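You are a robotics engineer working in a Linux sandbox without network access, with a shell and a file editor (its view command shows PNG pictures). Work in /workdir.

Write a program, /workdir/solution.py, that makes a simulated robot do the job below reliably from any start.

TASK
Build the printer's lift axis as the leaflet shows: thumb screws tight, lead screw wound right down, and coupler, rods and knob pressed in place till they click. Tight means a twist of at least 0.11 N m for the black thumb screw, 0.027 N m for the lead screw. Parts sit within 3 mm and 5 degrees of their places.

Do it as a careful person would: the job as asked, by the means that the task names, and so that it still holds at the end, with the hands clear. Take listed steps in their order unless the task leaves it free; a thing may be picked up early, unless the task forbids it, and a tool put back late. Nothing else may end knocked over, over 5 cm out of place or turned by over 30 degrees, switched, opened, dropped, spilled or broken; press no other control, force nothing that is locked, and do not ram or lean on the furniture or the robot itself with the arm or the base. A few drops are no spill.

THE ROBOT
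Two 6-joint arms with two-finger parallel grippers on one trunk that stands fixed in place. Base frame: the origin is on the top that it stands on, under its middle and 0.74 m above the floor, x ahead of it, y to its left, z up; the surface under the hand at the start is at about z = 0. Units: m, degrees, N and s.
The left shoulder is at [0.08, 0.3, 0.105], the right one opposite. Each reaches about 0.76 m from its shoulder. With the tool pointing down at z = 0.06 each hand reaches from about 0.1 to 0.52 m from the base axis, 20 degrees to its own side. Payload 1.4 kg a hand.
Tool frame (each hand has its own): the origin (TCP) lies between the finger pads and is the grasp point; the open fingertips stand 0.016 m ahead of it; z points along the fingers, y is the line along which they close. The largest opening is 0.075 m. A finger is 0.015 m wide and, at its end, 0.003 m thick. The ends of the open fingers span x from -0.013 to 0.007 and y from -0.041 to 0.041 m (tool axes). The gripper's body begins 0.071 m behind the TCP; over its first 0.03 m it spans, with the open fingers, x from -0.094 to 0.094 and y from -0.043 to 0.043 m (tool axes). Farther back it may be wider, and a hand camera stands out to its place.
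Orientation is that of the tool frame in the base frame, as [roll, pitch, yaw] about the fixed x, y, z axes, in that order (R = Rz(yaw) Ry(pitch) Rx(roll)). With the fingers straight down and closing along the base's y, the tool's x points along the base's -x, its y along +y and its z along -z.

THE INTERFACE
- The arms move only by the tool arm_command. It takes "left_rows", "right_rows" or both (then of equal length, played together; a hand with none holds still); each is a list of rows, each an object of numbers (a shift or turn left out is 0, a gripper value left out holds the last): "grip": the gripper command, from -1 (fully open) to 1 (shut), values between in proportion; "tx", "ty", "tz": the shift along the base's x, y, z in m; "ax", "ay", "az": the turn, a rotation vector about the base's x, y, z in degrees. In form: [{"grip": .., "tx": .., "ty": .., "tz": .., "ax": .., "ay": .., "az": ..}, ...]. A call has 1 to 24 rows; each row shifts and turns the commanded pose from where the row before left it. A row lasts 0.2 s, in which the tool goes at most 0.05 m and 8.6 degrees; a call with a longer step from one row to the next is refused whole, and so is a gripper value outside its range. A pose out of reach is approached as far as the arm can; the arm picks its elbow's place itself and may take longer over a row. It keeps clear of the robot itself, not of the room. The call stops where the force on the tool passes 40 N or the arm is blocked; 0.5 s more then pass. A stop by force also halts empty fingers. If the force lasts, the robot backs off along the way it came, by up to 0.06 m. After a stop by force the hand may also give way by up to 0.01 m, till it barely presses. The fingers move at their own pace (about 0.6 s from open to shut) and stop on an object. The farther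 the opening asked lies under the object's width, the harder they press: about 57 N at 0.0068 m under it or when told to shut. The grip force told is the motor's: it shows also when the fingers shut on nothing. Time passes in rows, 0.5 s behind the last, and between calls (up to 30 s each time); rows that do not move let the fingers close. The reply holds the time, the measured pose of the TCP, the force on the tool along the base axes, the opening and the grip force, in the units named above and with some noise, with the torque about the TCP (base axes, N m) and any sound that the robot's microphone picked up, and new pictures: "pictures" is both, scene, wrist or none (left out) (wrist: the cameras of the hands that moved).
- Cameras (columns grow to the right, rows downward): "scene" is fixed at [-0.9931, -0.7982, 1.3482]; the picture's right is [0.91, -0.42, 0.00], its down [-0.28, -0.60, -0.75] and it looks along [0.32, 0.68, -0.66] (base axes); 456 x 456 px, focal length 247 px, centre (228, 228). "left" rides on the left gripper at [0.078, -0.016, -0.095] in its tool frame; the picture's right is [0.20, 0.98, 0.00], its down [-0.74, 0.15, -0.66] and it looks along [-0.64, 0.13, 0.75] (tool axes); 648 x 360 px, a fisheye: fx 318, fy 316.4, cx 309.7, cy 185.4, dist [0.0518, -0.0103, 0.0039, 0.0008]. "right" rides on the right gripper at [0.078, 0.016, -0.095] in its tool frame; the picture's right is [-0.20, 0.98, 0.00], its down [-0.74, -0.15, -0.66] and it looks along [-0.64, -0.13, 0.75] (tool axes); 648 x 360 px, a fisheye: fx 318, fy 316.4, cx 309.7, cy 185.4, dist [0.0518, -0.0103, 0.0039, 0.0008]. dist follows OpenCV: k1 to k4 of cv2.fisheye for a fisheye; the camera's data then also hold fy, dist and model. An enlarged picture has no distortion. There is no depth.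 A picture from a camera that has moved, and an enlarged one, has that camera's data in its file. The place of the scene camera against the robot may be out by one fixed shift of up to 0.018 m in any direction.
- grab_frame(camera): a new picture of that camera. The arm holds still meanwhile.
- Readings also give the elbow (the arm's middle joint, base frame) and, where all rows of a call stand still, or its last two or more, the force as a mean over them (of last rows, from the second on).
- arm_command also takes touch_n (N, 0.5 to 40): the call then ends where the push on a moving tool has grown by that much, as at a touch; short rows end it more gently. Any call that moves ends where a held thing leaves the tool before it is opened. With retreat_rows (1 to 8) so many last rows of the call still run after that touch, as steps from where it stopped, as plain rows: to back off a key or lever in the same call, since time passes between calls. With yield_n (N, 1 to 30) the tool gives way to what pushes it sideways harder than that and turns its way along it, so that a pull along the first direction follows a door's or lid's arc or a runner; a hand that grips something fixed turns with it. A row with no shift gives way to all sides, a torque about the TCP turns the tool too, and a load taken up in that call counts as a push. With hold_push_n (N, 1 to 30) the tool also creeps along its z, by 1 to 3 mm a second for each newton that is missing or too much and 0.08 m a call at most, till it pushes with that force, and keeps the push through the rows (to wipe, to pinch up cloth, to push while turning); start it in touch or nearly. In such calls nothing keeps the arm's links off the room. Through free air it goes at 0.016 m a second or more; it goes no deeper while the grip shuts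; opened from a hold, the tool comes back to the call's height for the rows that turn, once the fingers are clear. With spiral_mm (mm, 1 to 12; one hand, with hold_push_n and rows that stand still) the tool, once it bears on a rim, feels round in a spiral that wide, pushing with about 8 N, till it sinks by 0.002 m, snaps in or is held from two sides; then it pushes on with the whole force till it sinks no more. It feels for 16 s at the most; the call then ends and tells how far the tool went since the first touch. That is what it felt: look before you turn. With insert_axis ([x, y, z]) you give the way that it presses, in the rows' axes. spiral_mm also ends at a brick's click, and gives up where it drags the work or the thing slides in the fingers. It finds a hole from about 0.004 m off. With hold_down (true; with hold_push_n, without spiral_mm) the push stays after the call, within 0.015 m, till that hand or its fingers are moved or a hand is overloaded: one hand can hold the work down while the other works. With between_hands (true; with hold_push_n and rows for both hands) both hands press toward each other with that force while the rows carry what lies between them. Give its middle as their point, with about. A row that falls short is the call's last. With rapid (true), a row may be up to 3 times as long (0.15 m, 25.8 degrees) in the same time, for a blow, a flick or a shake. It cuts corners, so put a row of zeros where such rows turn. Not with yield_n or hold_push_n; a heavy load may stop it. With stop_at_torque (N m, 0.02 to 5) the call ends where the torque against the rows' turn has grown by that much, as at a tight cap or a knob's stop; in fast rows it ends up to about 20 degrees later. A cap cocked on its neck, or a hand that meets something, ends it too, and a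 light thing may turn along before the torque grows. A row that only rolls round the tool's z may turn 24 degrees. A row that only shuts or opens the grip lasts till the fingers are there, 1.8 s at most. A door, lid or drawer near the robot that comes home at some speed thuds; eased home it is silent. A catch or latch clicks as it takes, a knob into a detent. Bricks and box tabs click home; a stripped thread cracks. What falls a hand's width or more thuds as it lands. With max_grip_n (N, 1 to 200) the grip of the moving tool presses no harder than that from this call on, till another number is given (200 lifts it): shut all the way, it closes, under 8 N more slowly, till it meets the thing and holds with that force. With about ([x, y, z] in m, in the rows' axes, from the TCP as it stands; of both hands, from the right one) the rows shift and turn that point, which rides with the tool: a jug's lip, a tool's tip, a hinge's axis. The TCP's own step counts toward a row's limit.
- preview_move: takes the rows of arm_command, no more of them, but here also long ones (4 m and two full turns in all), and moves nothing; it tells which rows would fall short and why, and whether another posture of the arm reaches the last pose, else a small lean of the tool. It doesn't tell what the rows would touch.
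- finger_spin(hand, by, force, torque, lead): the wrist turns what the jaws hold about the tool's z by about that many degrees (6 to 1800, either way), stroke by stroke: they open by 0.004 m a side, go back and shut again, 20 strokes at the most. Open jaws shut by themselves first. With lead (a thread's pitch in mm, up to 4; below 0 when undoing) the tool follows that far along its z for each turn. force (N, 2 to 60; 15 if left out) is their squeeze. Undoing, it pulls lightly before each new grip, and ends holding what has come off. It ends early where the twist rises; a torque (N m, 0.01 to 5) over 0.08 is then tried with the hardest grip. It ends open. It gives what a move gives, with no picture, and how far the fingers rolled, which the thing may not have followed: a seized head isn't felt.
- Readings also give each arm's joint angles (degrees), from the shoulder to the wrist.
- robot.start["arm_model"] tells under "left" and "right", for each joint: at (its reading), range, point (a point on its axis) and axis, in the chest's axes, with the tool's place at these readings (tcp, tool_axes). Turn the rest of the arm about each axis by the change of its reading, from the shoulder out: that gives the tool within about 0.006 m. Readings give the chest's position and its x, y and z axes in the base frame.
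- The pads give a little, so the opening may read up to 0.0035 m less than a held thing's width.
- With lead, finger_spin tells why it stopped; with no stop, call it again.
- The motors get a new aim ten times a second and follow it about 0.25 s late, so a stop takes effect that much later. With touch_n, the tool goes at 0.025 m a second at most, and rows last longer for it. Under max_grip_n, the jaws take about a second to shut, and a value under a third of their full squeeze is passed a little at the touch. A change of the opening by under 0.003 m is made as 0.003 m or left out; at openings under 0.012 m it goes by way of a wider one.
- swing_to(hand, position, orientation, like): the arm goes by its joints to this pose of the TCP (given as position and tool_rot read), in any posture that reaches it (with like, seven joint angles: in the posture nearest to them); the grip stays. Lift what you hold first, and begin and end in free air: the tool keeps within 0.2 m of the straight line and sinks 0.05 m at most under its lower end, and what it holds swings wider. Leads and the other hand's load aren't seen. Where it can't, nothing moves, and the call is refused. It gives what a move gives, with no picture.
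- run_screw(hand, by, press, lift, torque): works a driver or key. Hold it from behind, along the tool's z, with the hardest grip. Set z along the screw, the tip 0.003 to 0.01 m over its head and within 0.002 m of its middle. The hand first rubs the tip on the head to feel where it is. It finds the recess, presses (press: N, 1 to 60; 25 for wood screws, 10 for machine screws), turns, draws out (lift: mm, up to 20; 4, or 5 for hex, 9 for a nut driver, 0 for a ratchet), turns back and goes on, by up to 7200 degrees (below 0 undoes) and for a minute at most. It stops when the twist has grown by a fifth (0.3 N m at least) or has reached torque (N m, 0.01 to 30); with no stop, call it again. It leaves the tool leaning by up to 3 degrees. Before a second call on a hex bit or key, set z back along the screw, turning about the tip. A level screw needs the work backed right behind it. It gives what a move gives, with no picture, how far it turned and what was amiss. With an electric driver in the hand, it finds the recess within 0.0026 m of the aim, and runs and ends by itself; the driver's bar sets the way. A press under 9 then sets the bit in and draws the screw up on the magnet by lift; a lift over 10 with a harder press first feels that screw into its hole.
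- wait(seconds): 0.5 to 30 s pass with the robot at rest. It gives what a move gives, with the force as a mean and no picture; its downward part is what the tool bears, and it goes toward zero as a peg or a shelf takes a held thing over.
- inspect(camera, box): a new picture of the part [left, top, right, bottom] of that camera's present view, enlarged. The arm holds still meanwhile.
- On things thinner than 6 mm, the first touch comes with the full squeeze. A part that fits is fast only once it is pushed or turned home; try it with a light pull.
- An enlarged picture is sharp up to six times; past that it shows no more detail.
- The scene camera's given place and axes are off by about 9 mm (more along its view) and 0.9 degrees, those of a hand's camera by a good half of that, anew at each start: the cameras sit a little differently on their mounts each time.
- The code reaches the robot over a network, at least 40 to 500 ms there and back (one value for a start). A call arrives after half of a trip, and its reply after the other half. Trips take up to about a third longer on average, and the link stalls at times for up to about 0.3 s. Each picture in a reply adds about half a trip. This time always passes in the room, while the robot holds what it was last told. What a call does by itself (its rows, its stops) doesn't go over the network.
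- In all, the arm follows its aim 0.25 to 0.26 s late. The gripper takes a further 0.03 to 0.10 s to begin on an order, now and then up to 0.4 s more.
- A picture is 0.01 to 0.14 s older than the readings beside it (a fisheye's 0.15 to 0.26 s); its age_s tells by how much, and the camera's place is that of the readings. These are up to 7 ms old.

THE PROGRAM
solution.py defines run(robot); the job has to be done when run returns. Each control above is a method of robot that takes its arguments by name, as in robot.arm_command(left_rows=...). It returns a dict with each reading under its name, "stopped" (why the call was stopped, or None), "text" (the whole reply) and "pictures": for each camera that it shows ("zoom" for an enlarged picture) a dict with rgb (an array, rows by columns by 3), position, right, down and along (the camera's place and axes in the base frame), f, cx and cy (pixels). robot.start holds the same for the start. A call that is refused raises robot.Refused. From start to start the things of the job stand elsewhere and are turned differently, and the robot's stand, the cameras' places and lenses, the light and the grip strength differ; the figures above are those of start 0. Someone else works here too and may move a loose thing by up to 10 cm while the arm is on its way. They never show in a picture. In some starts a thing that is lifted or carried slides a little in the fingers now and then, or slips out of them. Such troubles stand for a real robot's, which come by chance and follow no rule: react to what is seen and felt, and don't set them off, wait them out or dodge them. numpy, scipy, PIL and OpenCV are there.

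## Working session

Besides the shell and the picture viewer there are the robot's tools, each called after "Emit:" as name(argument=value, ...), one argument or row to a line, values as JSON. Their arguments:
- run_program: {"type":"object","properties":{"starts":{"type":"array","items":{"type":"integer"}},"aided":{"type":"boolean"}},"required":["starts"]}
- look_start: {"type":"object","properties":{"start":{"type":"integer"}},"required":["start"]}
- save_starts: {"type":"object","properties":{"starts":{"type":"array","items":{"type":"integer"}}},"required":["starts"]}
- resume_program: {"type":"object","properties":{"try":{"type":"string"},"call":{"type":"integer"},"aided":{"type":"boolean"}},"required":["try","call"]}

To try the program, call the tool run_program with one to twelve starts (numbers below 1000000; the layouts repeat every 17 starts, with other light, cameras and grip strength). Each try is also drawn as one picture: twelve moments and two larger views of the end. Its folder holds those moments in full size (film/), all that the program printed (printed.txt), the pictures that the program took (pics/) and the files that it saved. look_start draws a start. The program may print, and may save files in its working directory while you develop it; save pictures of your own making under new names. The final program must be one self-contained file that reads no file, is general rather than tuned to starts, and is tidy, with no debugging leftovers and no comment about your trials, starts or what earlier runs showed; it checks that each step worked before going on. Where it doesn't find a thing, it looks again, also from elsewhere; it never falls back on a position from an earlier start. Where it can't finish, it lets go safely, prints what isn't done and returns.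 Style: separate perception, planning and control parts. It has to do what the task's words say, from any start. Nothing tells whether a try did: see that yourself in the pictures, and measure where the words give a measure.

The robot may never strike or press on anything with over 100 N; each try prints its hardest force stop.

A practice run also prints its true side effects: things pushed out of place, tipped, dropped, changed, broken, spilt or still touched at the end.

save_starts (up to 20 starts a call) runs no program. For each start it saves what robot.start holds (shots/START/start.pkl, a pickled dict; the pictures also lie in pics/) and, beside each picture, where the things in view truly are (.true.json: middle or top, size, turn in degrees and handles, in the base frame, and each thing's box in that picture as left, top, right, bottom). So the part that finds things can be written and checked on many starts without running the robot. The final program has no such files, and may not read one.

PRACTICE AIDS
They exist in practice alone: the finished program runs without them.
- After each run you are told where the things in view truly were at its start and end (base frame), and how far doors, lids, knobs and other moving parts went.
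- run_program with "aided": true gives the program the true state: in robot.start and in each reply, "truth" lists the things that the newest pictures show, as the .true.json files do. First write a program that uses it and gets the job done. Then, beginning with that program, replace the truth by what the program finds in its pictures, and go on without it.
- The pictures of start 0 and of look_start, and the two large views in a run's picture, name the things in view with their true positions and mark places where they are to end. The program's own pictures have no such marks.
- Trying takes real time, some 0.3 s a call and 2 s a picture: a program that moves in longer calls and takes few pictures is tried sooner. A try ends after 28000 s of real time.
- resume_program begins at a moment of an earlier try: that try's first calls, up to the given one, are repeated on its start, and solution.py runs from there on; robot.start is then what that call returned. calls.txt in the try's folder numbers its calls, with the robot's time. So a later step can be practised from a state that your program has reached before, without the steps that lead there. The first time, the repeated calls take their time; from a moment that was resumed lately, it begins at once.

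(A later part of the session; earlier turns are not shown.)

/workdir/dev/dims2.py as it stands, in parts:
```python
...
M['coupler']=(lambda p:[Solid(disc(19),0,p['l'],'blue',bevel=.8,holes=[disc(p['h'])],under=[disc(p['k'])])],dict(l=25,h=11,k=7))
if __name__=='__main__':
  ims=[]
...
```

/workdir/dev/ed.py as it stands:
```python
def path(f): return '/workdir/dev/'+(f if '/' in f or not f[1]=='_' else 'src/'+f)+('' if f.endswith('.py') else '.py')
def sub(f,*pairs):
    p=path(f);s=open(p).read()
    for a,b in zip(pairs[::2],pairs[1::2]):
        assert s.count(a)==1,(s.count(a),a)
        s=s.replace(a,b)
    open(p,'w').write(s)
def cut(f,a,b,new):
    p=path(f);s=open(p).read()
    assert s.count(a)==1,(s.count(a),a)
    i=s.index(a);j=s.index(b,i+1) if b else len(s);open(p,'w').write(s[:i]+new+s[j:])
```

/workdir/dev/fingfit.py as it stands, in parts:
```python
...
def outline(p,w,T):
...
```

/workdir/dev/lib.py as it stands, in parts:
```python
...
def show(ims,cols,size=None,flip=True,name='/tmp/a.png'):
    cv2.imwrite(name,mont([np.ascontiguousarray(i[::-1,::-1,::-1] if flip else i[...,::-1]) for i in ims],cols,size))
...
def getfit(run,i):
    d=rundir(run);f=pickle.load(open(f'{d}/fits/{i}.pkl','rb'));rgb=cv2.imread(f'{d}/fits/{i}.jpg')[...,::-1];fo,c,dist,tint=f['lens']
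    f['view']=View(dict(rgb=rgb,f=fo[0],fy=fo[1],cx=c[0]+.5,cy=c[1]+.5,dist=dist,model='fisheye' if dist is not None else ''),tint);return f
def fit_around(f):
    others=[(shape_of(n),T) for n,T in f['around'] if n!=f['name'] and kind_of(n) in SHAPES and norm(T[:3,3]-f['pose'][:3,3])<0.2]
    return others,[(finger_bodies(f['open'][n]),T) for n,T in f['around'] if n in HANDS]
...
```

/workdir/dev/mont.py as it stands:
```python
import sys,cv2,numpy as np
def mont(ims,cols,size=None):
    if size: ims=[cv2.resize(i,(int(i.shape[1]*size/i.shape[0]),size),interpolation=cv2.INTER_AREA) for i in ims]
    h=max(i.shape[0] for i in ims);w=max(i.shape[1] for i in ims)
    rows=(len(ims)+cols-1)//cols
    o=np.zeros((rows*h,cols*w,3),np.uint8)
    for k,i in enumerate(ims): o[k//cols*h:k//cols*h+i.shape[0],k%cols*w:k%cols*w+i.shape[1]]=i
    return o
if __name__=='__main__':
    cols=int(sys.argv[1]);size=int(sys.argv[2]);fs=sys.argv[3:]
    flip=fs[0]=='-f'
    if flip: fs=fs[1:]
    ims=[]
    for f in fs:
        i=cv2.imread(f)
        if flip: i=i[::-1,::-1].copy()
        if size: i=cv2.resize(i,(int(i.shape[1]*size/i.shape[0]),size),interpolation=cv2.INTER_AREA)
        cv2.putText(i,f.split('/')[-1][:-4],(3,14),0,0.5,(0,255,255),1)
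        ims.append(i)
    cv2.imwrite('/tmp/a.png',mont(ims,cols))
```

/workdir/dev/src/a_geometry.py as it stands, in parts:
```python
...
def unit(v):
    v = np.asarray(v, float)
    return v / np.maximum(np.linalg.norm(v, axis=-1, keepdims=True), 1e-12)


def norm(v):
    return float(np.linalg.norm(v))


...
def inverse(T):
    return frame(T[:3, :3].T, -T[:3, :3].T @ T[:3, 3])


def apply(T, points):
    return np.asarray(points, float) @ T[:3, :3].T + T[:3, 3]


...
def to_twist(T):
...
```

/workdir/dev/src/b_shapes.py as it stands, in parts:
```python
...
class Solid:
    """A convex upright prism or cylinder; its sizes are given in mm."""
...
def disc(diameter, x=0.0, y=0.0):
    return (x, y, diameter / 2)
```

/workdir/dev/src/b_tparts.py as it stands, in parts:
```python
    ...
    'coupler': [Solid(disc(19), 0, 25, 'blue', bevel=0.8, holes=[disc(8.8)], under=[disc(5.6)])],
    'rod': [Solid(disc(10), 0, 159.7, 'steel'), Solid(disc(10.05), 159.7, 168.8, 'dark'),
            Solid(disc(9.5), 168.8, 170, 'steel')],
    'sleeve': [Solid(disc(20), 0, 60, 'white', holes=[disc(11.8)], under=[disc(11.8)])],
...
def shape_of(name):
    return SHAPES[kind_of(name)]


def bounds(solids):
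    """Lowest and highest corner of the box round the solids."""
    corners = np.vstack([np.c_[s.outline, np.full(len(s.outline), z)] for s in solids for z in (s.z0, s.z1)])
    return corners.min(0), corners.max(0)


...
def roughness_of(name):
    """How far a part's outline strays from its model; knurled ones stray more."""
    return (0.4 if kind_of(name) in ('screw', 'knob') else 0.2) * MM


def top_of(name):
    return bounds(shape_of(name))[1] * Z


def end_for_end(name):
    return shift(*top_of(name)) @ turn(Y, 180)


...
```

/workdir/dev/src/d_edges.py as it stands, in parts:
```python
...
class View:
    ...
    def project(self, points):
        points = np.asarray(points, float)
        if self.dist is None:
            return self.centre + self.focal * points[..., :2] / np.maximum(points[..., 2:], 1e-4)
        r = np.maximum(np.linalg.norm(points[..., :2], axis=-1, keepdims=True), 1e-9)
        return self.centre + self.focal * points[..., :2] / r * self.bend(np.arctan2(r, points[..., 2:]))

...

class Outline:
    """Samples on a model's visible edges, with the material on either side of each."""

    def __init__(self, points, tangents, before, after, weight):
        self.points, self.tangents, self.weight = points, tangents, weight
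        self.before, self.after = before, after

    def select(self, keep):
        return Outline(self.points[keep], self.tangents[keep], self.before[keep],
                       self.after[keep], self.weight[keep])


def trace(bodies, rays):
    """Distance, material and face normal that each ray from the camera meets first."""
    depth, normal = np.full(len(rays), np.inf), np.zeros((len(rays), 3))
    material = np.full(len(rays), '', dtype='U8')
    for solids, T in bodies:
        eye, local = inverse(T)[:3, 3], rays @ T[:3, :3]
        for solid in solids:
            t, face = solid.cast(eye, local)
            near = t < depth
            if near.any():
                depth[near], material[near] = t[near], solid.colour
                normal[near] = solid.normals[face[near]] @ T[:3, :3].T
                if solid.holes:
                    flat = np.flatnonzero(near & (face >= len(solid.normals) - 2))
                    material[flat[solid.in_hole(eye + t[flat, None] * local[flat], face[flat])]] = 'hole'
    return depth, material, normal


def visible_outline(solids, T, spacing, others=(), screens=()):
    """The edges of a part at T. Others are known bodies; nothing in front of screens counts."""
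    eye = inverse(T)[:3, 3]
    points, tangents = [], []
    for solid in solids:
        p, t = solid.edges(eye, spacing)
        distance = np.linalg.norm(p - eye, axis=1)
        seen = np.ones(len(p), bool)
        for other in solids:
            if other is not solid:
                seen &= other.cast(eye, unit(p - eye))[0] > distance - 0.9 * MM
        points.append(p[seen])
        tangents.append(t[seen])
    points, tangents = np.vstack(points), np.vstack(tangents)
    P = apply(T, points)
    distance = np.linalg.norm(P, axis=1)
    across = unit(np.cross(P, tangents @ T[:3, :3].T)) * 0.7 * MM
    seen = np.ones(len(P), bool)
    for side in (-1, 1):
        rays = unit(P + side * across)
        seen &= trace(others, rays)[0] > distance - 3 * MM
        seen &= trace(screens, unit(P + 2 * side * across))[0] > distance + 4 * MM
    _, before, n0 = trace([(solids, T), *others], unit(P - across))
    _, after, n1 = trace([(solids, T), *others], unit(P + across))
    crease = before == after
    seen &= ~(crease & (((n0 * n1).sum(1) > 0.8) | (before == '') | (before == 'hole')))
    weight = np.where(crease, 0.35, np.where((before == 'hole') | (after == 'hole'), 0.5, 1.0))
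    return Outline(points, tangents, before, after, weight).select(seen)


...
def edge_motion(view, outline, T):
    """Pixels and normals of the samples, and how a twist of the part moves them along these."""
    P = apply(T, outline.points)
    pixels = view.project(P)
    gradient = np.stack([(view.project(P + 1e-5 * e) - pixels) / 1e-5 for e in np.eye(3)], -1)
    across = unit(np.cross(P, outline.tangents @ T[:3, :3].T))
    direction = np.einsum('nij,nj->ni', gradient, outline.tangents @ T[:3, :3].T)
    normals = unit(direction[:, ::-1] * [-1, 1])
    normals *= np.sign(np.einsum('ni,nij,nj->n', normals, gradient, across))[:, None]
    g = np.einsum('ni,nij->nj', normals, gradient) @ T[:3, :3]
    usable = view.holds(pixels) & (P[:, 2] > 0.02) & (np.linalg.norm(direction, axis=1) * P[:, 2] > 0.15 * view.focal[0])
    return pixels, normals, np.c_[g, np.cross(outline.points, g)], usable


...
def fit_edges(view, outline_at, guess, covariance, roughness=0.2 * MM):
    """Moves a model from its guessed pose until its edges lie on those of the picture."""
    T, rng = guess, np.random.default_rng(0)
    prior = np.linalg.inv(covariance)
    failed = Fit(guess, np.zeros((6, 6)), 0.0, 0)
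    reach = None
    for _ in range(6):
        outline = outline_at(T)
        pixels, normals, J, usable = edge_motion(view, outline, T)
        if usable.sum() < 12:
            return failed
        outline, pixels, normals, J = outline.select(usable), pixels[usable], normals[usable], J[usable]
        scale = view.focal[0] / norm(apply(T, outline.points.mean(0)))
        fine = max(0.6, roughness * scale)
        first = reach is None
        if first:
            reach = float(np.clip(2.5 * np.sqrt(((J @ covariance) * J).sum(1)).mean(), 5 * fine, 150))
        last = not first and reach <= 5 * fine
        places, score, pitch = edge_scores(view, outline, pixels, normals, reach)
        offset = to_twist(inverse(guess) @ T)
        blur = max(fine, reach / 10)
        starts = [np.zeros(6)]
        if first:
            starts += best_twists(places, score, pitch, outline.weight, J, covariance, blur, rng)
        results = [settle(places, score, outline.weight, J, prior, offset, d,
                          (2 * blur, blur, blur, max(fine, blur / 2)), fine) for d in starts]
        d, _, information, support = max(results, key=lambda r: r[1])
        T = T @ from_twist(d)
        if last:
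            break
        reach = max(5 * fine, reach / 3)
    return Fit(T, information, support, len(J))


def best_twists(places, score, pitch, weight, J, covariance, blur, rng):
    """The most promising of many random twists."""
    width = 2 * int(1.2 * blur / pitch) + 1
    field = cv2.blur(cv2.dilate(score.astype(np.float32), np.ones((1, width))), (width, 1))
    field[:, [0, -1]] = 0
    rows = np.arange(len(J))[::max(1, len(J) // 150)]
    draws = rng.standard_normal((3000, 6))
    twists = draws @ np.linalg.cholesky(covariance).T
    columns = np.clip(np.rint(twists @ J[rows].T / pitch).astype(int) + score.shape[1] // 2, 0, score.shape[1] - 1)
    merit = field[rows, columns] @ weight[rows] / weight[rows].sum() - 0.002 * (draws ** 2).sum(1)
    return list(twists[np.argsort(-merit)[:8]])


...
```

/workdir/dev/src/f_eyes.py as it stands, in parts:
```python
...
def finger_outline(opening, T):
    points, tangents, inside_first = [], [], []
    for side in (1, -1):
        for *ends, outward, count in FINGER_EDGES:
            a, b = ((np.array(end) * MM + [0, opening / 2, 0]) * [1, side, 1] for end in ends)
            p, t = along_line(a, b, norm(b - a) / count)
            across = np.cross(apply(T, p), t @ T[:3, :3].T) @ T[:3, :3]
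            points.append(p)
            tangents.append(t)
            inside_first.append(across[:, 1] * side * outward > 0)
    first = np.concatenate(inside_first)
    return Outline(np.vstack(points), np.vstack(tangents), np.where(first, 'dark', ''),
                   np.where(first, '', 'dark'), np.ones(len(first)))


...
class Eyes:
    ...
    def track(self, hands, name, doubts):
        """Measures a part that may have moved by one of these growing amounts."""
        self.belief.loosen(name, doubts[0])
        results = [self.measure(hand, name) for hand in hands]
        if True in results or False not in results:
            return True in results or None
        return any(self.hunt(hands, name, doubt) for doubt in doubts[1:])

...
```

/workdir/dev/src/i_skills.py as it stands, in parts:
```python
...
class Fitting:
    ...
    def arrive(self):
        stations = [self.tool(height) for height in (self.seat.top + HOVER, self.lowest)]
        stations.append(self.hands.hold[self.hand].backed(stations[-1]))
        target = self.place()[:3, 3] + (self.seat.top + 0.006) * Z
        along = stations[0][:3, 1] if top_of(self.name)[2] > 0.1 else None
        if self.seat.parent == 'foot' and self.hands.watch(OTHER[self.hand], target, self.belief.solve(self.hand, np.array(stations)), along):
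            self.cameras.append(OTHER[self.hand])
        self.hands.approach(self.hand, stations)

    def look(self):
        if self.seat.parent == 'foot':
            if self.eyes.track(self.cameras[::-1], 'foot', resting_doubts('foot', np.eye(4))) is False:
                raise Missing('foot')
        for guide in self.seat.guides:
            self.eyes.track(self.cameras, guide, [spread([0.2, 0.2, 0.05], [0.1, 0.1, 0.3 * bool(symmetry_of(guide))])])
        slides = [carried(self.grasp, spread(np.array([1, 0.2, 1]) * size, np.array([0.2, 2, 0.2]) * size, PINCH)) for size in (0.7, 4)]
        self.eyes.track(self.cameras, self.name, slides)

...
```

View /tmp/a.png

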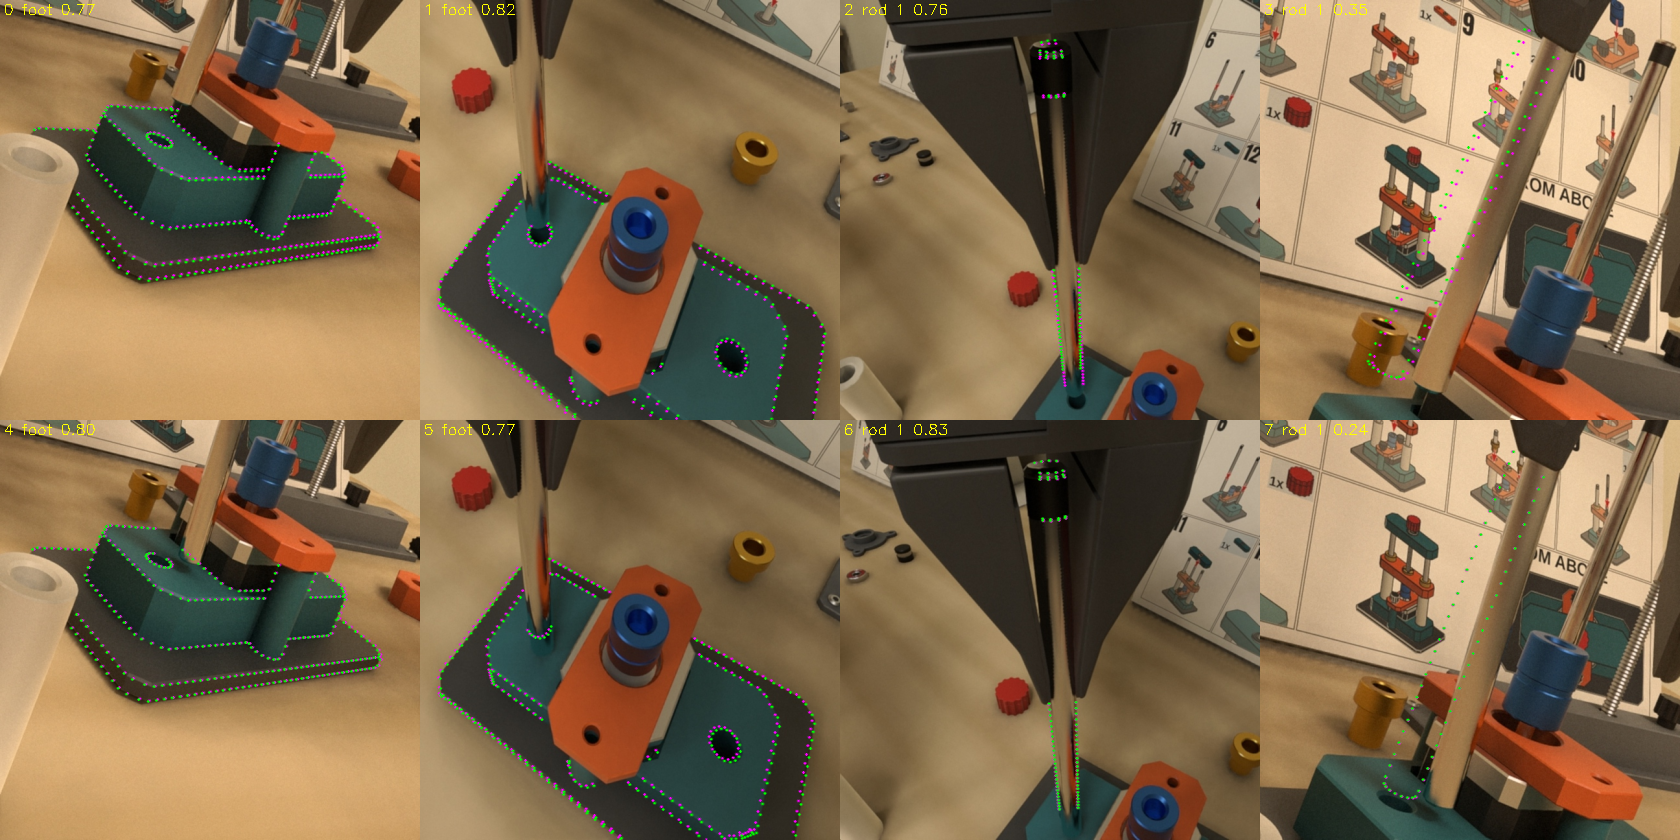

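```bash
cd /workdir/dev; cat > /tmp/e1.py <<'E'
import sys;sys.path.insert(0,'/workdir/dev')
from ed import *
cut('d_edges','class Outline:','def trace(','''class Outline:
    """Samples on a model's visible edges, with the material on either side of each and the side that is outside."""

    def __init__(self, points, tangents, before, after, outside, weight):
        self.points, self.tangents, self.outside, self.weight = points, tangents, outside, weight
        self.before, self.after = before, after

    def select(self, keep):
        return Outline(*(values[keep] for values in (self.points, self.tangents, self.before, self.after, self.outside, self.weight)))


''')
sub('d_edges','''    _, before, n0 = trace([(solids, T), *others], unit(P - across))
    _, after, n1 = trace([(solids, T), *others], unit(P + across))
''','''    d0, before, n0 = trace([(solids, T), *others], unit(P - across))
    d1, after, n1 = trace([(solids, T), *others], unit(P + across))
    drop = np.minimum(d1, 9) - np.minimum(d0, 9)
''','''Outline(points, tangents, before, after, weight).select(seen)''','''Outline(points, tangents, before, after, np.sign(drop) * (np.abs(drop) > 0.004), weight).select(seen)''',
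'''    """Pixels and normals of the samples, and how a twist of the part moves them along these."""''','''    """Pixels and normals of the samples, and how a twist of the part and a swelling of its outline move them along these."""''',
'''np.c_[g, np.cross(outline.points, g)], usable''','''np.c_[g, np.cross(outline.points, g), outline.outside * np.linalg.norm(g, axis=1)], usable''',
'''    T, rng = guess, np.random.default_rng(0)
    prior = np.linalg.inv(covariance)
''','''    T, rng, covariance = guess, np.random.default_rng(0), np.pad(covariance, (0, 1))
    covariance[6, 6] = (0.6 * roughness) ** 2
    prior = np.linalg.inv(covariance)
''','''        offset = to_twist(inverse(guess) @ T)''','''        offset = np.r_[to_twist(inverse(guess) @ T), 0.0]''','''[np.zeros(6)]
''','''[np.zeros(7)]
''','''    return Fit(T, information, support, len(J))''','''    information -= np.outer(information[6], information[6]) / (information[6, 6] + prior[6, 6])
    return Fit(T, information[:6, :6], support, len(J))''','''(3000, 6)''','''(3000, 7)''')
sub('f_eyes','''np.where(first, '', 'dark'), np.ones(len(first)))''','''np.where(first, '', 'dark'), np.zeros(len(first)), np.ones(len(first)))''')
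sub('i_skills','''        self.eyes.track(self.cameras, self.name, slides)''','''        self.eyes.track(self.cameras[::-1] if is_long(self.name) else self.cameras, self.name, slides)''',
'''if top_of(self.name)[2] > 0.1 else None''','''if is_long(self.name) else None''')
sub('b_tparts','''def end_for_end(name):''','''def is_long(name):
    return top_of(name)[2] > 0.1


def end_for_end(name):''')
E
python3 /tmp/e1.py; cat > refit.py <<'E'
from lib import *
def refit(run,i,guess=None,prior=None):
    f=getfit(run,i);solids=shape_of(f['name']);around=fit_around(f)
    spacing = np.clip(norm(np.subtract(*bounds(solids))) / 45, 0.001, 0.0035)
    o=lambda T: visible_outline(solids,T,spacing,*around)
    g=f['guess'] if guess is None else guess;P=f['prior'] if prior is None else prior
    fit=fit_edges(f['view'],o,g,P,roughness_of(f['name']))
    return f,fit,o
def tw(T): return (to_twist(T)*[1e3,1e3,1e3,57.3,57.3,57.3]).round(1)
if __name__=='__main__':
    for i in sys.argv[2:]:
        f,fit,o=refit(sys.argv[1],i)
        print(i,f['name'],'old %.2f'%f['sup'],tw(inverse(f['guess'])@f['pose']),'new %.2f'%fit.support,tw(inverse(f['guess'])@fit.pose),'sd',(np.sqrt(np.diag(np.linalg.inv(np.linalg.inv(f['prior'])+fit.information)))*[1e3,1e3,1e3,57.3,57.3,57.3]).round(1))
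E
python3 refit.py 029_start3 0 1 2 3 6;  python3 refit.py 028_start3 65 68 30 31 32 33 34 35 36 37 38 39 40 41 42 43 44 45 46 47 48 49 50 51 52 53 54 55 56 57 58 59 60 61 62 63
```

```text
0 foot old 0.77 [ 0.5  0.2 -0.6 -0.3 -0.3  0. ] new 0.81 [ 0.5  0.8 -0.5 -0.2 -0.3 -0.2] sd [0.4 0.3 0.2 0.1 0.1 0.1]
1 foot old 0.82 [-0.1 -0.8  0.7 -0.1 -0.   0. ] new 0.84 [-0.1 -0.9  0.3 -0.1 -0.   0. ] sd [0.  0.1 0.2 0.1 0.1 0.1]
2 rod 1 old 0.76 [ 8.7 -0.5  1.4  0.2 -4.   0.1] new 0.81 [ 7.6 -0.4  1.6  0.1 -3.8  0. ] sd [1.2 0.2 0.2 0.1 0.4 0.4]
3 rod 1 old 0.35 [ 1.3 -0.1 -0.2 -0.  -0.   0. ] new 0.33 [ 1.3 -0.1 -0.2 -0.  -0.   0. ] sd [0.1 0.4 0.3 0.2 0.1 0.4]
6 rod 1 old 0.83 [-0.1 -0.3 -0.1 -0.1  0.2 -0. ] new 0.81 [-0.4 -0.2 -0.1 -0.1  0.3 -0. ] sd [1.1 0.2 0.2 0.1 0.4 0.4]
65 rod 1 old 0.82 [ 1.5 -0.3  0.1 -0.1 -0.1 -0. ] new 0.82 [ 1.  -0.3  0.3 -0.1 -0.  -0. ] sd [1.3 0.2 0.3 0.1 0.5 0.3]
68 rod 1 old 0.76 [10.2 -0.7  1.7  0.1 -4.6  0.1] new 0.84 [ 8.3 -0.3  1.6  0.2 -4.1  0.1] sd [1.2 0.2 0.3 0.1 0.4 0.4]
30 stand old 0.82 [ 0.5 -0.1  0.6 -0.1 -0.  -0. ] new 0.81 [ 0.5 -0.3  0.5 -0.1 -0.  -0. ] sd [0.2 0.3 0.3 0.2 0.1 0.2]
31 rod 1 old 0.69 [ 0.1 -0.5 -1.6  0.2  0.3 -0.1] new 0.73 [ 0.4 -0.1 -1.1 -0.4 -0.1 -0.1] sd [0.3 0.6 0.5 0.7 0.3 0.2]
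32 rod 2 old 0.72 [ 0.  -0.3 -1.   0.1  0.1 -0. ] new 0.76 [ 0.1 -0.1 -0.6 -0.5 -0.  -0. ] sd [0.2 0.5 0.5 0.7 0.2 0.2]
33 lead screw old 0.86 [-0.1  0.1 -0.1 -1.1  0.3  0. ] new 0.83 [-0.1  0.  -0.2 -1.   0.3  0. ] sd [0.2 0.5 0.6 0.7 0.1 0.2]
34 screw 1 old 0.93 [ 0.2 -0.3 -0.4 -0.6 -0.2  0. ] new 0.93 [ 0.2 -0.1 -0.1 -0.8 -0.2  0. ] sd [0.3 0.5 0.5 0.9 0.7 0.2]
35 screw 2 old 0.10 [-0.1  0.2 -0.3 -0.8 -0.4 -0. ] new 0.09 [-0.1  0.1 -0.2 -0.8 -0.2 -0. ] sd [0.4 0.6 0.6 1.  0.9 0.2]
36 screw 2 old 0.61 [-0.4  0.5 -1.5 -1.5 -0.5  0.4] new 0.60 [-0.2  1.4 -1.7  0.7 -0.8 -0.2] sd [0.8 0.7 0.6 1.2 1.  0.4]
37 motor old 0.89 [ 4.1 -0.2 -1.7  0.1 -0.   0. ] new 0.90 [ 4.  -0.2 -1.6  0.2 -0.  -0.1] sd [0.2 0.1 0.3 0.1 0.1 0.3]
38 motor old 0.79 [-1.7  0.9 -1.1  0.1  0.  -0.1] new 0.79 [-1.8  0.9 -0.9  0.1  0.1 -0.1] sd [0.2 0.1 0.3 0.1 0.1 0.3]
39 foot old 0.68 [-0.2  0.5  0.4 -0.1 -0.  -0.2] new 0.68 [-0.4  0.4  0.3 -0.1 -0.  -0.2] sd [0.4 0.1 0.2 0.1 0.1 0.1]
40 foot old 0.96 [-0.4 -2.3  1.  -0.3  0.   0.1] new 0.94 [-0.4 -2.3  1.  -0.3  0.   0.1] sd [0.1 0.1 0.2 0.1 0.1 0.1]
41 motor old 0.91 [ 2.  -0.4  0.8 -0.1 -0.   0. ] new 0.92 [ 1.9 -0.4  0.9 -0.1  0.   0. ] sd [0.2 0.1 0.2 0.2 0.2 0.2]
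42 motor old 0.86 [-0.2 -0.3  0.5  0.2 -0.2  0.1] new 0.87 [-0.3 -0.1  0.6  0.2 -0.2  0.1] sd [0.1 0.3 0.1 0.2 0.2 0.2]
43 motor old 0.87 [ 0.6  0.3 -1.2 -0.2  0.   0.3] new 0.86 [ 0.5  0.3 -1.1 -0.2  0.   0.3] sd [0.4 0.2 0.4 0.3 0.3 0.3]
44 motor old 0.90 [ 0.2  0.2 -0.1  0.6  0.2  0.1] new 0.90 [ 0.2  0.2 -0.1  0.6  0.2  0.2] sd [0.2 0.4 0.2 0.2 0.2 0.3]
45 strap old 0.99 [-0.5  0.3  0.2  0.1  0.1  0. ] new 0.97 [-0.4  0.4 -0.2  0.   0.   0. ] sd [0.1 0.1 0.3 0.2 0.2 0.1]
46 strap old 0.99 [ 0.1 -0.1 -0.2  0.   0.1  0. ] new 1.00 [ 0.2 -0.1 -0.2  0.   0.1  0. ] sd [0.1 0.1 0.2 0.2 0.2 0.1]
47 foot old 0.89 [-0.4 -2.2  0.7 -0.2  0.1 -0. ] new 0.88 [-0.4 -1.9  1.  -0.3  0.1  0. ] sd [0.1 0.3 0.3 0.1 0.1 0.1]
48 foot old 0.75 [ 0.   1.1 -0.4  0.1 -0.1  0.1] new 0.75 [-0.   1.1 -0.5  0.1 -0.1  0.1] sd [0.1 0.1 0.2 0.1 0.1 0.1]
49 motor old 0.90 [-0.3 -0.1  0.1  0.  -0.  -0.4] new 0.97 [-0.3 -0.1  0.1  0.1 -0.  -0.4] sd [0.2 0.1 0.3 0.2 0.2 0.2]
50 motor old 0.93 [-0.2 -0.2 -0.  -0.1  0.   0. ] new 0.93 [-0.  -0.1 -0.1 -0.1  0.   0.1] sd [0.3 0.1 0.2 0.2 0.2 0.2]
51 strap old 0.34 [-1.3  0.   0.5  0.1  0.5  0.3] new 0.35 [-1.1  0.1  0.1  0.1  0.1  0.3] sd [0.4 0.1 0.5 0.3 0.6 0.2]
52 strap old 0.92 [ 2.3 -0.2 -0.6  0.  -0.6 -0. ] new 0.96 [ 1.4 -0.2 -1.2  0.  -0.7 -0.1] sd [0.8 0.1 0.4 0.3 0.1 0.2]
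53 strap old 0.98 [-0.4 -0.1 -0.2  0.1  1.   0.2] new 0.96 [ 0.   0.  -1.1  0.1  0.6  0.2] sd [0.3 0.1 0.6 0.6 0.4 0.1]
54 strap old 0.78 [ 1.   0.4 -0.3 -0.2 -0.1 -0.3] new 0.77 [ 0.7  0.4 -0.4 -0.1 -0.1 -0.3] sd [0.4 0.1 0.3 0.5 0.2 0.1]
55 coupler old 0.95 [ 0.6 -1.9 -0.9 -0.2 -0.6  0. ] new 0.94 [ 0.5 -1.9 -1.4 -0.2 -0.6  0. ] sd [0.2 0.1 0.8 0.3 0.3 0.2]
56 coupler old 0.94 [ 0.1  1.6  0.5 -0.2 -0.2 -0. ] new 0.95 [ 0.1  1.6  0.4 -0.2 -0.2 -0. ] sd [0.2 0.2 0.8 0.3 0.2 0.2]
57 foot old 0.88 [ 1.   0.2  0.7  0.1  0.2 -0. ] new 0.85 [1.  0.2 0.3 0.1 0.1 0. ] sd [0.1 0.1 0.4 0.1 0.1 0.1]
58 motor old 0.90 [-0.1 -0.5 -0.1  0.1 -0.  -0.1] new 0.74 [-0.1 -0.5 -0.1  0.1 -0.  -0.1] sd [0.2 0.1 0.3 0.2 0.3 0.3]
59 coupler old 0.85 [-0.4  0.  -0.1  0.   0.9  0. ] new 0.86 [-0.5  0.1 -0.1  0.   1.1 -0. ] sd [0.2 0.2 0.7 0.3 0.4 0.3]
60 coupler old 0.82 [ 0.5 -0.  -1.3  0.  -0.8  0. ] new 0.83 [ 0.6 -0.1 -1.2 -0.1 -1.   0. ] sd [0.4 0.2 1.1 0.4 0.5 0.2]
61 coupler old 0.73 [-0.8 -0.2  0.6  0.1  0.2 -0. ] new 0.75 [-0.6 -0.2  0.2  0.1  0.1 -0. ] sd [0.4 0.1 0.7 0.3 0.4 0.2]
62 coupler old 0.71 [-0.1 -0.2 -0.1 -0.1 -0.1 -0. ] new 0.71 [-0.3 -0.2  0.  -0.  -0.1 -0. ] sd [0.3 0.1 0.5 0.3 0.3 0.2]
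63 coupler old 0.72 [-0.6  0.2 -1.   0.8  1.  -0. ] new 0.72 [-0.4  0.2 -1.4  0.7  0.9 -0. ] sd [0.5 0.2 0.9 0.4 0.5 0.2]
```

```bash
cd /workdir/dev; python3 - <<'E'
from refit import *
ims=[]
for run,i in (('029_start3',2),('028_start3',65),('028_start3',64)):
    f,fit,o=refit(run,i);v=f['view'];c=v.project(apply(f['guess'],[0,0,0.163]));r=0.012*v.focal[0]/norm(apply(f['guess'],[0,0,0.163]));k=280/r
    M=np.array([[k,0,280-k*c[0]],[0,k,280-k*c[1]]]);im=cv2.warpAffine(np.clip(v.rgb*1.6,0,255).astype(np.uint8),M,(560,560),flags=cv2.INTER_CUBIC)
    for T,col in ((f['guess'],(255,0,255)),(fit.pose,(0,255,0))):
        for p in v.project(apply(T,o(T).points)): cv2.circle(im,tuple(int(x) for x in (p-c)*k+280),2,col,-1)
    ims.append(im)
show(ims,3)
E
```

```text
(no output)
```

View /tmp/a.png

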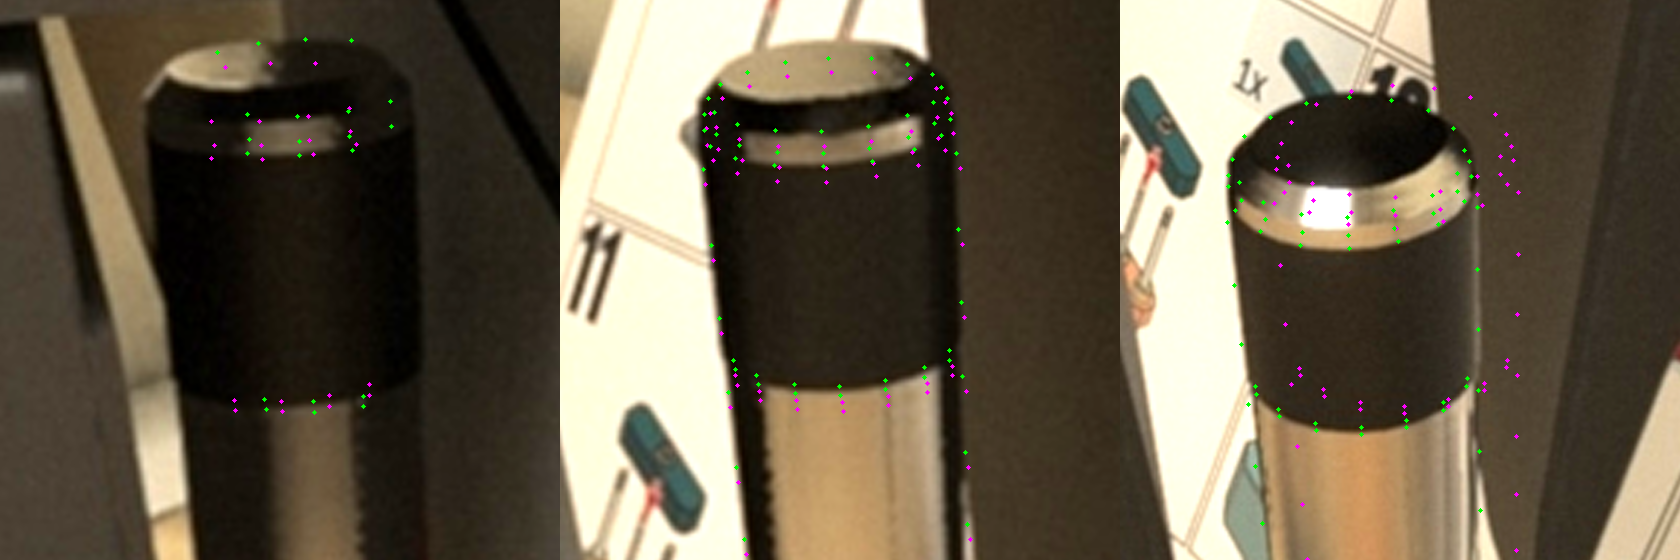

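```bash
cd /workdir/dev; python3 - <<'E'
from ed import *
sub('b_tparts',"""[Solid(disc(10), 0, 159.7, 'steel'), Solid(disc(10.05), 159.7, 168.8, 'dark'),
            Solid(disc(9.5), 168.8, 170, 'steel')],""","""[Solid(disc(10), 0, 159, 'steel', bevel=0.1), Solid(disc(10.05), 159, 167.8, 'dark', bevel=0.1),
            Solid(disc(9.95), 167.8, 168.8, 'steel', bevel=0.1), Solid(disc(7.6), 168.8, 170, 'steel', bevel=0.1)],""")
E
python3 refit.py 029_start3 2 6;  python3 refit.py 028_start3 64 65 68 31 32
```

```text
2 rod 1 old 0.76 [ 8.7 -0.5  1.4  0.2 -4.   0.1] new 0.84 [ 2.2  0.1  1.3  0.2 -1.2  0. ] sd [1.2 0.2 0.2 0.1 0.4 0.4]
6 rod 1 old 0.83 [-0.1 -0.3 -0.1 -0.1  0.2 -0. ] new 0.76 [-4.1  0.1 -0.  -0.   2.2 -0. ] sd [1.2 0.2 0.2 0.1 0.4 0.4]
64 rod 1 old 0.81 [ 1.7  1.3  0.1 -0.2 -0.9  0. ] new 0.88 [ 0.9  1.5  0.5 -0.2 -0.5  0. ] sd [1.1 0.2 0.4 0.1 0.4 0.3]
65 rod 1 old 0.82 [ 1.5 -0.3  0.1 -0.1 -0.1 -0. ] new 0.87 [ 1.3 -0.3  0.8 -0.1  0.1 -0. ] sd [1.2 0.2 0.3 0.1 0.4 0.3]
68 rod 1 old 0.76 [10.2 -0.7  1.7  0.1 -4.6  0.1] new 0.70 [-0.2 -0.   1.   0.1 -0.2  0. ] sd [1.3 0.2 0.2 0.1 0.5 0.4]
31 rod 1 old 0.69 [ 0.1 -0.5 -1.6  0.2  0.3 -0.1] new 0.72 [ 0.4 -0.  -0.5  0.   0.1 -0. ] sd [0.3 0.6 0.5 0.7 0.3 0.2]
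32 rod 2 old 0.72 [ 0.  -0.3 -1.   0.1  0.1 -0. ] new 0.75 [ 0.1 -0.1 -0.3  0.2  0.1 -0. ] sd [0.2 0.5 0.5 0.7 0.2 0.2]
```

Emit:
resume_program(
  try="028_start3",
  call=232,
  aided=true,
)

```text
start 3: the program ran to its end; ended at 669 s after 243 calls; force stops 0; side effects: none; picture: runs/030_start3/film.png
truly, at the start (base frame, m): axis foot middle [0.283, -0.061, 0.023], turned -80.0 degrees; lift motor middle [0.391, 0.055, 0.03], turned -92.0 degrees; motor strap middle [0.255, 0.181, 0.004], turned -116.0 degrees; stop sleeve middle [0.231, -0.181, 0.03], turned -173.0 degrees; stop sleeve middle [0.191, 0.071, 0.03], turned -48.0 degrees; brass bushing middle [0.386, -0.072, 0.012], turned 156.0 degrees; lift carriage middle [0.284, -0.264, 0.01], turned -143.0 degrees; top block middle [0.067, -0.129, 0.009], turned -137.0 degrees; black thumb screw middle [0.412, -0.262, 0.026], turned 90.0 degrees; guide rod middle [0.412, -0.136, 0.09], turned 90.0 degrees; black thumb screw middle [0.406, -0.354, 0.009], turned -76.0 degrees; guide rod middle [0.412, -0.178, 0.09], turned 90.0 degrees; shaft coupler middle [0.268, 0.073, 0.01], turned 39.0 degrees; lead screw middle [0.412, -0.22, 0.073], turned 90.0 degrees; jog knob middle [0.318, 0.083, 0.009], turned 126.0 degrees; filament drive wheel middle [0.38, 0.372, 0.009], turned 90.0 degrees
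truly, at the end (base frame, m): axis foot middle [0.283, -0.061, 0.023], turned -80.0 degrees; motor strap middle [0.284, -0.06, 0.05], turned 100.0 degrees; stop sleeve middle [0.276, -0.019, 0.058], turned 2.0 degrees; brass bushing middle [0.291, -0.102, 0.101], turned 114.0 degrees; brass bushing middle [0.276, -0.019, 0.101], turned 151.0 degrees; lift carriage middle [0.283, -0.061, 0.098], turned -80.0 degrees; top block middle [0.067, -0.129, 0.009], turned -137.0 degrees; black thumb screw middle [0.412, -0.262, 0.026], turned 90.0 degrees; guide rod middle [0.276, -0.019, 0.093], turned 85.0 degrees; black thumb screw middle [0.406, -0.354, 0.009], turned -76.0 degrees; guide rod middle [0.291, -0.102, 0.093], turned 115.0 degrees; shaft coupler middle [0.284, -0.06, 0.07], turned 54.0 degrees; lead screw middle [0.283, -0.061, 0.17], turned -5.0 degrees; jog knob middle [0.318, 0.083, 0.009], turned 126.0 degrees; ring gear middle [0.264, 0.476, 0.015], turned -82.0 degrees; output carrier middle [0.247, 0.385, 0.018], turned -105.0 degrees
```

```bash
cd /workdir; W=210 dev/lg 030_start3
```

```text
[232 347] CHECKPOINT held rod 1 232
[244 361] enter name=rod 1 attempt=0 miss=0.2028 past=6.5096 F=[ 1.5  1.4 -0.1]
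[246 364] lowered name=rod 1 height=1.2886 floor=2.0 F=[0.4 1.6 1.8]
[247 366] press push=4 height=1.8118 F=[0.1 0.5 3.4] lat=[0.4 0.7]
[248 368] press push=7 height=1.5648 F=[-0.8 -0.3  4.4] lat=[0.5 0.9]
[249 369] press push=10 height=2.1124 F=[0.6 0.2 9.9] lat=[0.7 1.9]
[250 371] press push=13 height=1.9149 F=[-1.5 -1.5 12.1] lat=[0.9 2.2]
[251 373] press push=16 height=2.3587 F=[-1.6 -0.1 13.6] lat=[1.2 2.9]
[252 373]   reply arm_command {} None ['heard: snap']
[252 374] press push=19 height=1.3962 F=[-0.8 -0.5 16. ] lat=[1.6 2.5]
[257 379] seated name=rod 1 seen=True off=[ 0.4  0.3  0.1  0.2 -0.1 -0. ]
[257 379] truth rod 1 ([0.276, -0.019, 0.093], 85.0, 0, 'est', [0.2746, -0.0166, 0.0925], 55.1, 0.2) ([0.283, -0.061, 0.023], -80.0, 0, 'est', [0.282, -0.0582, 0.0226], 100.1, 0.1)
[257 379] CHECKPOINT rod 1 257
[257 379] move name=rod 2 hand=right cost=0.7834 tilt=0.0 pinch=[0.    0.    0.108] relay=False
[269 393] gripped name=rod 2 w=0.0089 miss=[0.5 0.  0.7]
[270 395] CHECKPOINT held rod 2 270
[284 411] enter name=rod 2 attempt=0 miss=0.4528 past=5.7257 F=[ 1.2  1.2 -0.9]
[286 414] lowered name=rod 2 height=0.2827 floor=2.0 F=[-0.2  0.1  2.4]
[287 416] press push=4 height=0.7257 F=[-0.1 -0.6  3.3] lat=[0.5 0.6]
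[288 418] press push=7 height=1.2087 F=[0.5 2.1 5.7] lat=[0.1 1.2]
[289 420] press push=10 height=0.9529 F=[-1.2 -0.4  7.7] lat=[0.5 1.2]
[290 421] press push=13 height=1.4417 F=[ 0.5  0.5 13.8] lat=[1.2 2.6]
[291 421]   reply arm_command {} None ['heard: snap']
[291 423] press push=16 height=0.7413 F=[-1.2  0.  12.8] lat=[0.6 2. ]
[296 427] seated name=rod 2 seen=True off=[ 0.7 -0.1  0.  -0.  -0.1 -0. ]
[296 427] truth rod 2 ([0.291, -0.102, 0.093], 115.0, 0, 'est', [0.289, -0.0999, 0.0925], 145.2, 0.1) ([0.283, -0.061, 0.023], -80.0, 0, 'est', [0.2821, -0.059, 0.0227], 100.2, 0.1)
[296 427] CHECKPOINT rod 2 296
[296 427] move name=sleeve 1 hand=right cost=3.0927 tilt=20.0 pinch=[0.   0.   0.02] relay=False
[305 442] gripped name=sleeve 1 w=0.0189 miss=[-0.2 -0.1 -0.2]
[306 443] CHECKPOINT held sleeve 1 306
[320 461] enter name=sleeve 1 attempt=0 miss=0.4893 past=5.6922 F=[-1.1  1.5 -0.1]
[322 466] lowered name=sleeve 1 height=0.7809 floor=0.0 F=[-0.8  0.2  3.8]
[326 468] seated name=sleeve 1 seen=True off=[-0.7 -0.2  1.5  0.1  0.1 -0. ]
[326 468] truth sleeve 1 ([0.276, -0.019, 0.058], 2.0, 0, 'est', [0.2752, -0.0175, 0.0579], 175.1, 0.2) ([0.283, -0.061, 0.023], -80.0, 0, 'est', [0.2819, -0.059, 0.0227], 100.1, 0.1)
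[326 468] CHECKPOINT sleeve 1 326
[326 468] move name=sleeve 2 hand=right cost=3.1233 tilt=20.0 pinch=[0.   0.   0.02] relay=False
[341 494] gripped name=sleeve 2 w=0.0186 miss=[0.4 0.2 0.6]
[342 495] CHECKPOINT held sleeve 2 342
[350 507] fit#28 right rod 2 sup 0.22 n 65 surprise 1.2 BAD [-0.4 -0.2  0.1 -0.1 -0.1  0. ]
[356 512] enter name=sleeve 2 attempt=0 miss=0.3228 past=5.56 F=[ 1.4 -0.3  0.7]
[358 518] lowered name=sleeve 2 height=0.3524 floor=0.0 F=[-0.1 -1.5  3. ]
[362 520] seated name=sleeve 2 seen=True off=[-0.5 -0.1  0.7  0.1 -0.1 -0. ]
[362 520] truth sleeve 2 ([0.291, -0.102, 0.058], -114.0, 0, 'est', [0.2887, -0.1001, 0.0573], -79.9, 0.2) ([0.283, -0.061, 0.023], -80.0, 0, 'est', [0.2815, -0.0593, 0.0227], 100.1, 0.1)
[362 520] CHECKPOINT sleeve 2 362
[362 520] move name=carriage hand=right cost=3.0585 tilt=20.0 pinch=[0.022 0.    0.01 ] relay=False
[371 533] gripped name=carriage w=0.0332 miss=[ 1.7 -0.7  0.8]
[372 534] CHECKPOINT held carriage 372
[381 548] enter name=carriage attempt=0 miss=0.2756 past=5.8734 F=[0.9 0.5 0.8]
[383 552] lowered name=carriage height=0.5234 floor=0.0 F=[-0.6  0.2  4.5]
[386 555] seated name=carriage seen=True off=[-0.1  0.1  1.6  0.   0.7 -0. ]
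[386 555] truth carriage ([0.283, -0.061, 0.098], -80.0, 0, 'est', [0.281, -0.0594, 0.0982], 100.1, 0.7) ([0.283, -0.061, 0.023], -80.0, 0, 'est', [0.2813, -0.0595, 0.0228], 100.1, 0.1)
[386 555] CHECKPOINT carriage 386
[386 555] move name=bushing 1 hand=right cost=2.1791 tilt=20.0 pinch=[0.     0.     0.0205] relay=False
[396 567] gripped name=bushing 1 w=0.0197 miss=[-0.7  0.6 -0.1]
[397 568] CHECKPOINT held bushing 1 397
[408 582] enter name=bushing 1 attempt=0 miss=0.1093 past=6.7857 F=[1.  1.2 0.6]
[411 586] enter name=bushing 1 attempt=0 miss=0.1746 past=6.1547 F=[ 0.1 -0.4  0. ]
[413 589] lowered name=bushing 1 height=11.6641 floor=10.0 F=[ 0.   1.5 -0.4]
[417 592] seated name=bushing 1 seen=True off=[ 0.3 -0.3  1.2  0.9  0.7 -0. ]
[417 592] truth bushing 1 ([0.276, -0.019, 0.101], 151.0, 0, 'est', [0.2749, -0.0177, 0.1007], 54.8, 1.1) ([0.283, -0.061, 0.023], -80.0, 0, 'est', [0.2816, -0.0592, 0.0228], 99.8, 0.1)
[417 592] CHECKPOINT bushing 1 417
[417 592] move name=bushing 2 hand=right cost=2.2191 tilt=20.0 pinch=[0.     0.     0.0205] relay=False
[424 600] gripped name=bushing 2 w=0.0194 miss=[ 0.2 -0.1 -0.4]
[425 601] CHECKPOINT held bushing 2 425
[435 611] enter name=bushing 2 attempt=0 miss=0.222 past=5.9563 F=[0.1 1.  1.1]
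[440 618] enter name=bushing 2 attempt=0 miss=0.3708 past=4.9317 F=[0.5 2.  1. ]
[442 622] lowered name=bushing 2 height=10.1175 floor=10.0 F=[ 1.3  0.8 -0.2]
[446 624] seated name=bushing 2 seen=True off=[ 0.   0.8  0.9  0.8  0.2 -0. ]
[446 624] truth bushing 2 ([0.291, -0.102, 0.101], 114.0, 0, 'est', [0.2892, -0.1002, 0.1004], 40.4, 0.7) ([0.283, -0.061, 0.023], -80.0, 0, 'est', [0.2822, -0.0595, 0.0228], 100.4, 0.1)
[446 624] CHECKPOINT bushing 2 446
[446 624] move name=lead screw hand=right cost=1.6518 tilt=20.0 pinch=[0.    0.    0.085] relay=False
[455 637] gripped name=lead screw w=0.0065 miss=[ 0.6  0.4 -0.3]
[456 638] CHECKPOINT held lead screw 456
[470 663] enter name=lead screw attempt=0 miss=0.4899 past=4.489 F=[1.3 0.7 0. ]
[472 666] lowered name=lead screw height=30.9846 floor=31.0 F=[-0.5  1.4  0.7]
[475 668] seated name=lead screw seen=True off=[ 0.4 -0.1 30.8 -0.1 -0.  -0. ]
[475 668] truth lead screw ([0.283, -0.061, 0.17], -5.0, 0, 'est', [0.2811, -0.0588, 0.1688], 175.0, 0.1) ([0.283, -0.061, 0.023], -80.0, 0, 'est', [0.2817, -0.0589, 0.0228], 100.0, 0.1)
[475 668] CHECKPOINT lead screw 475
```

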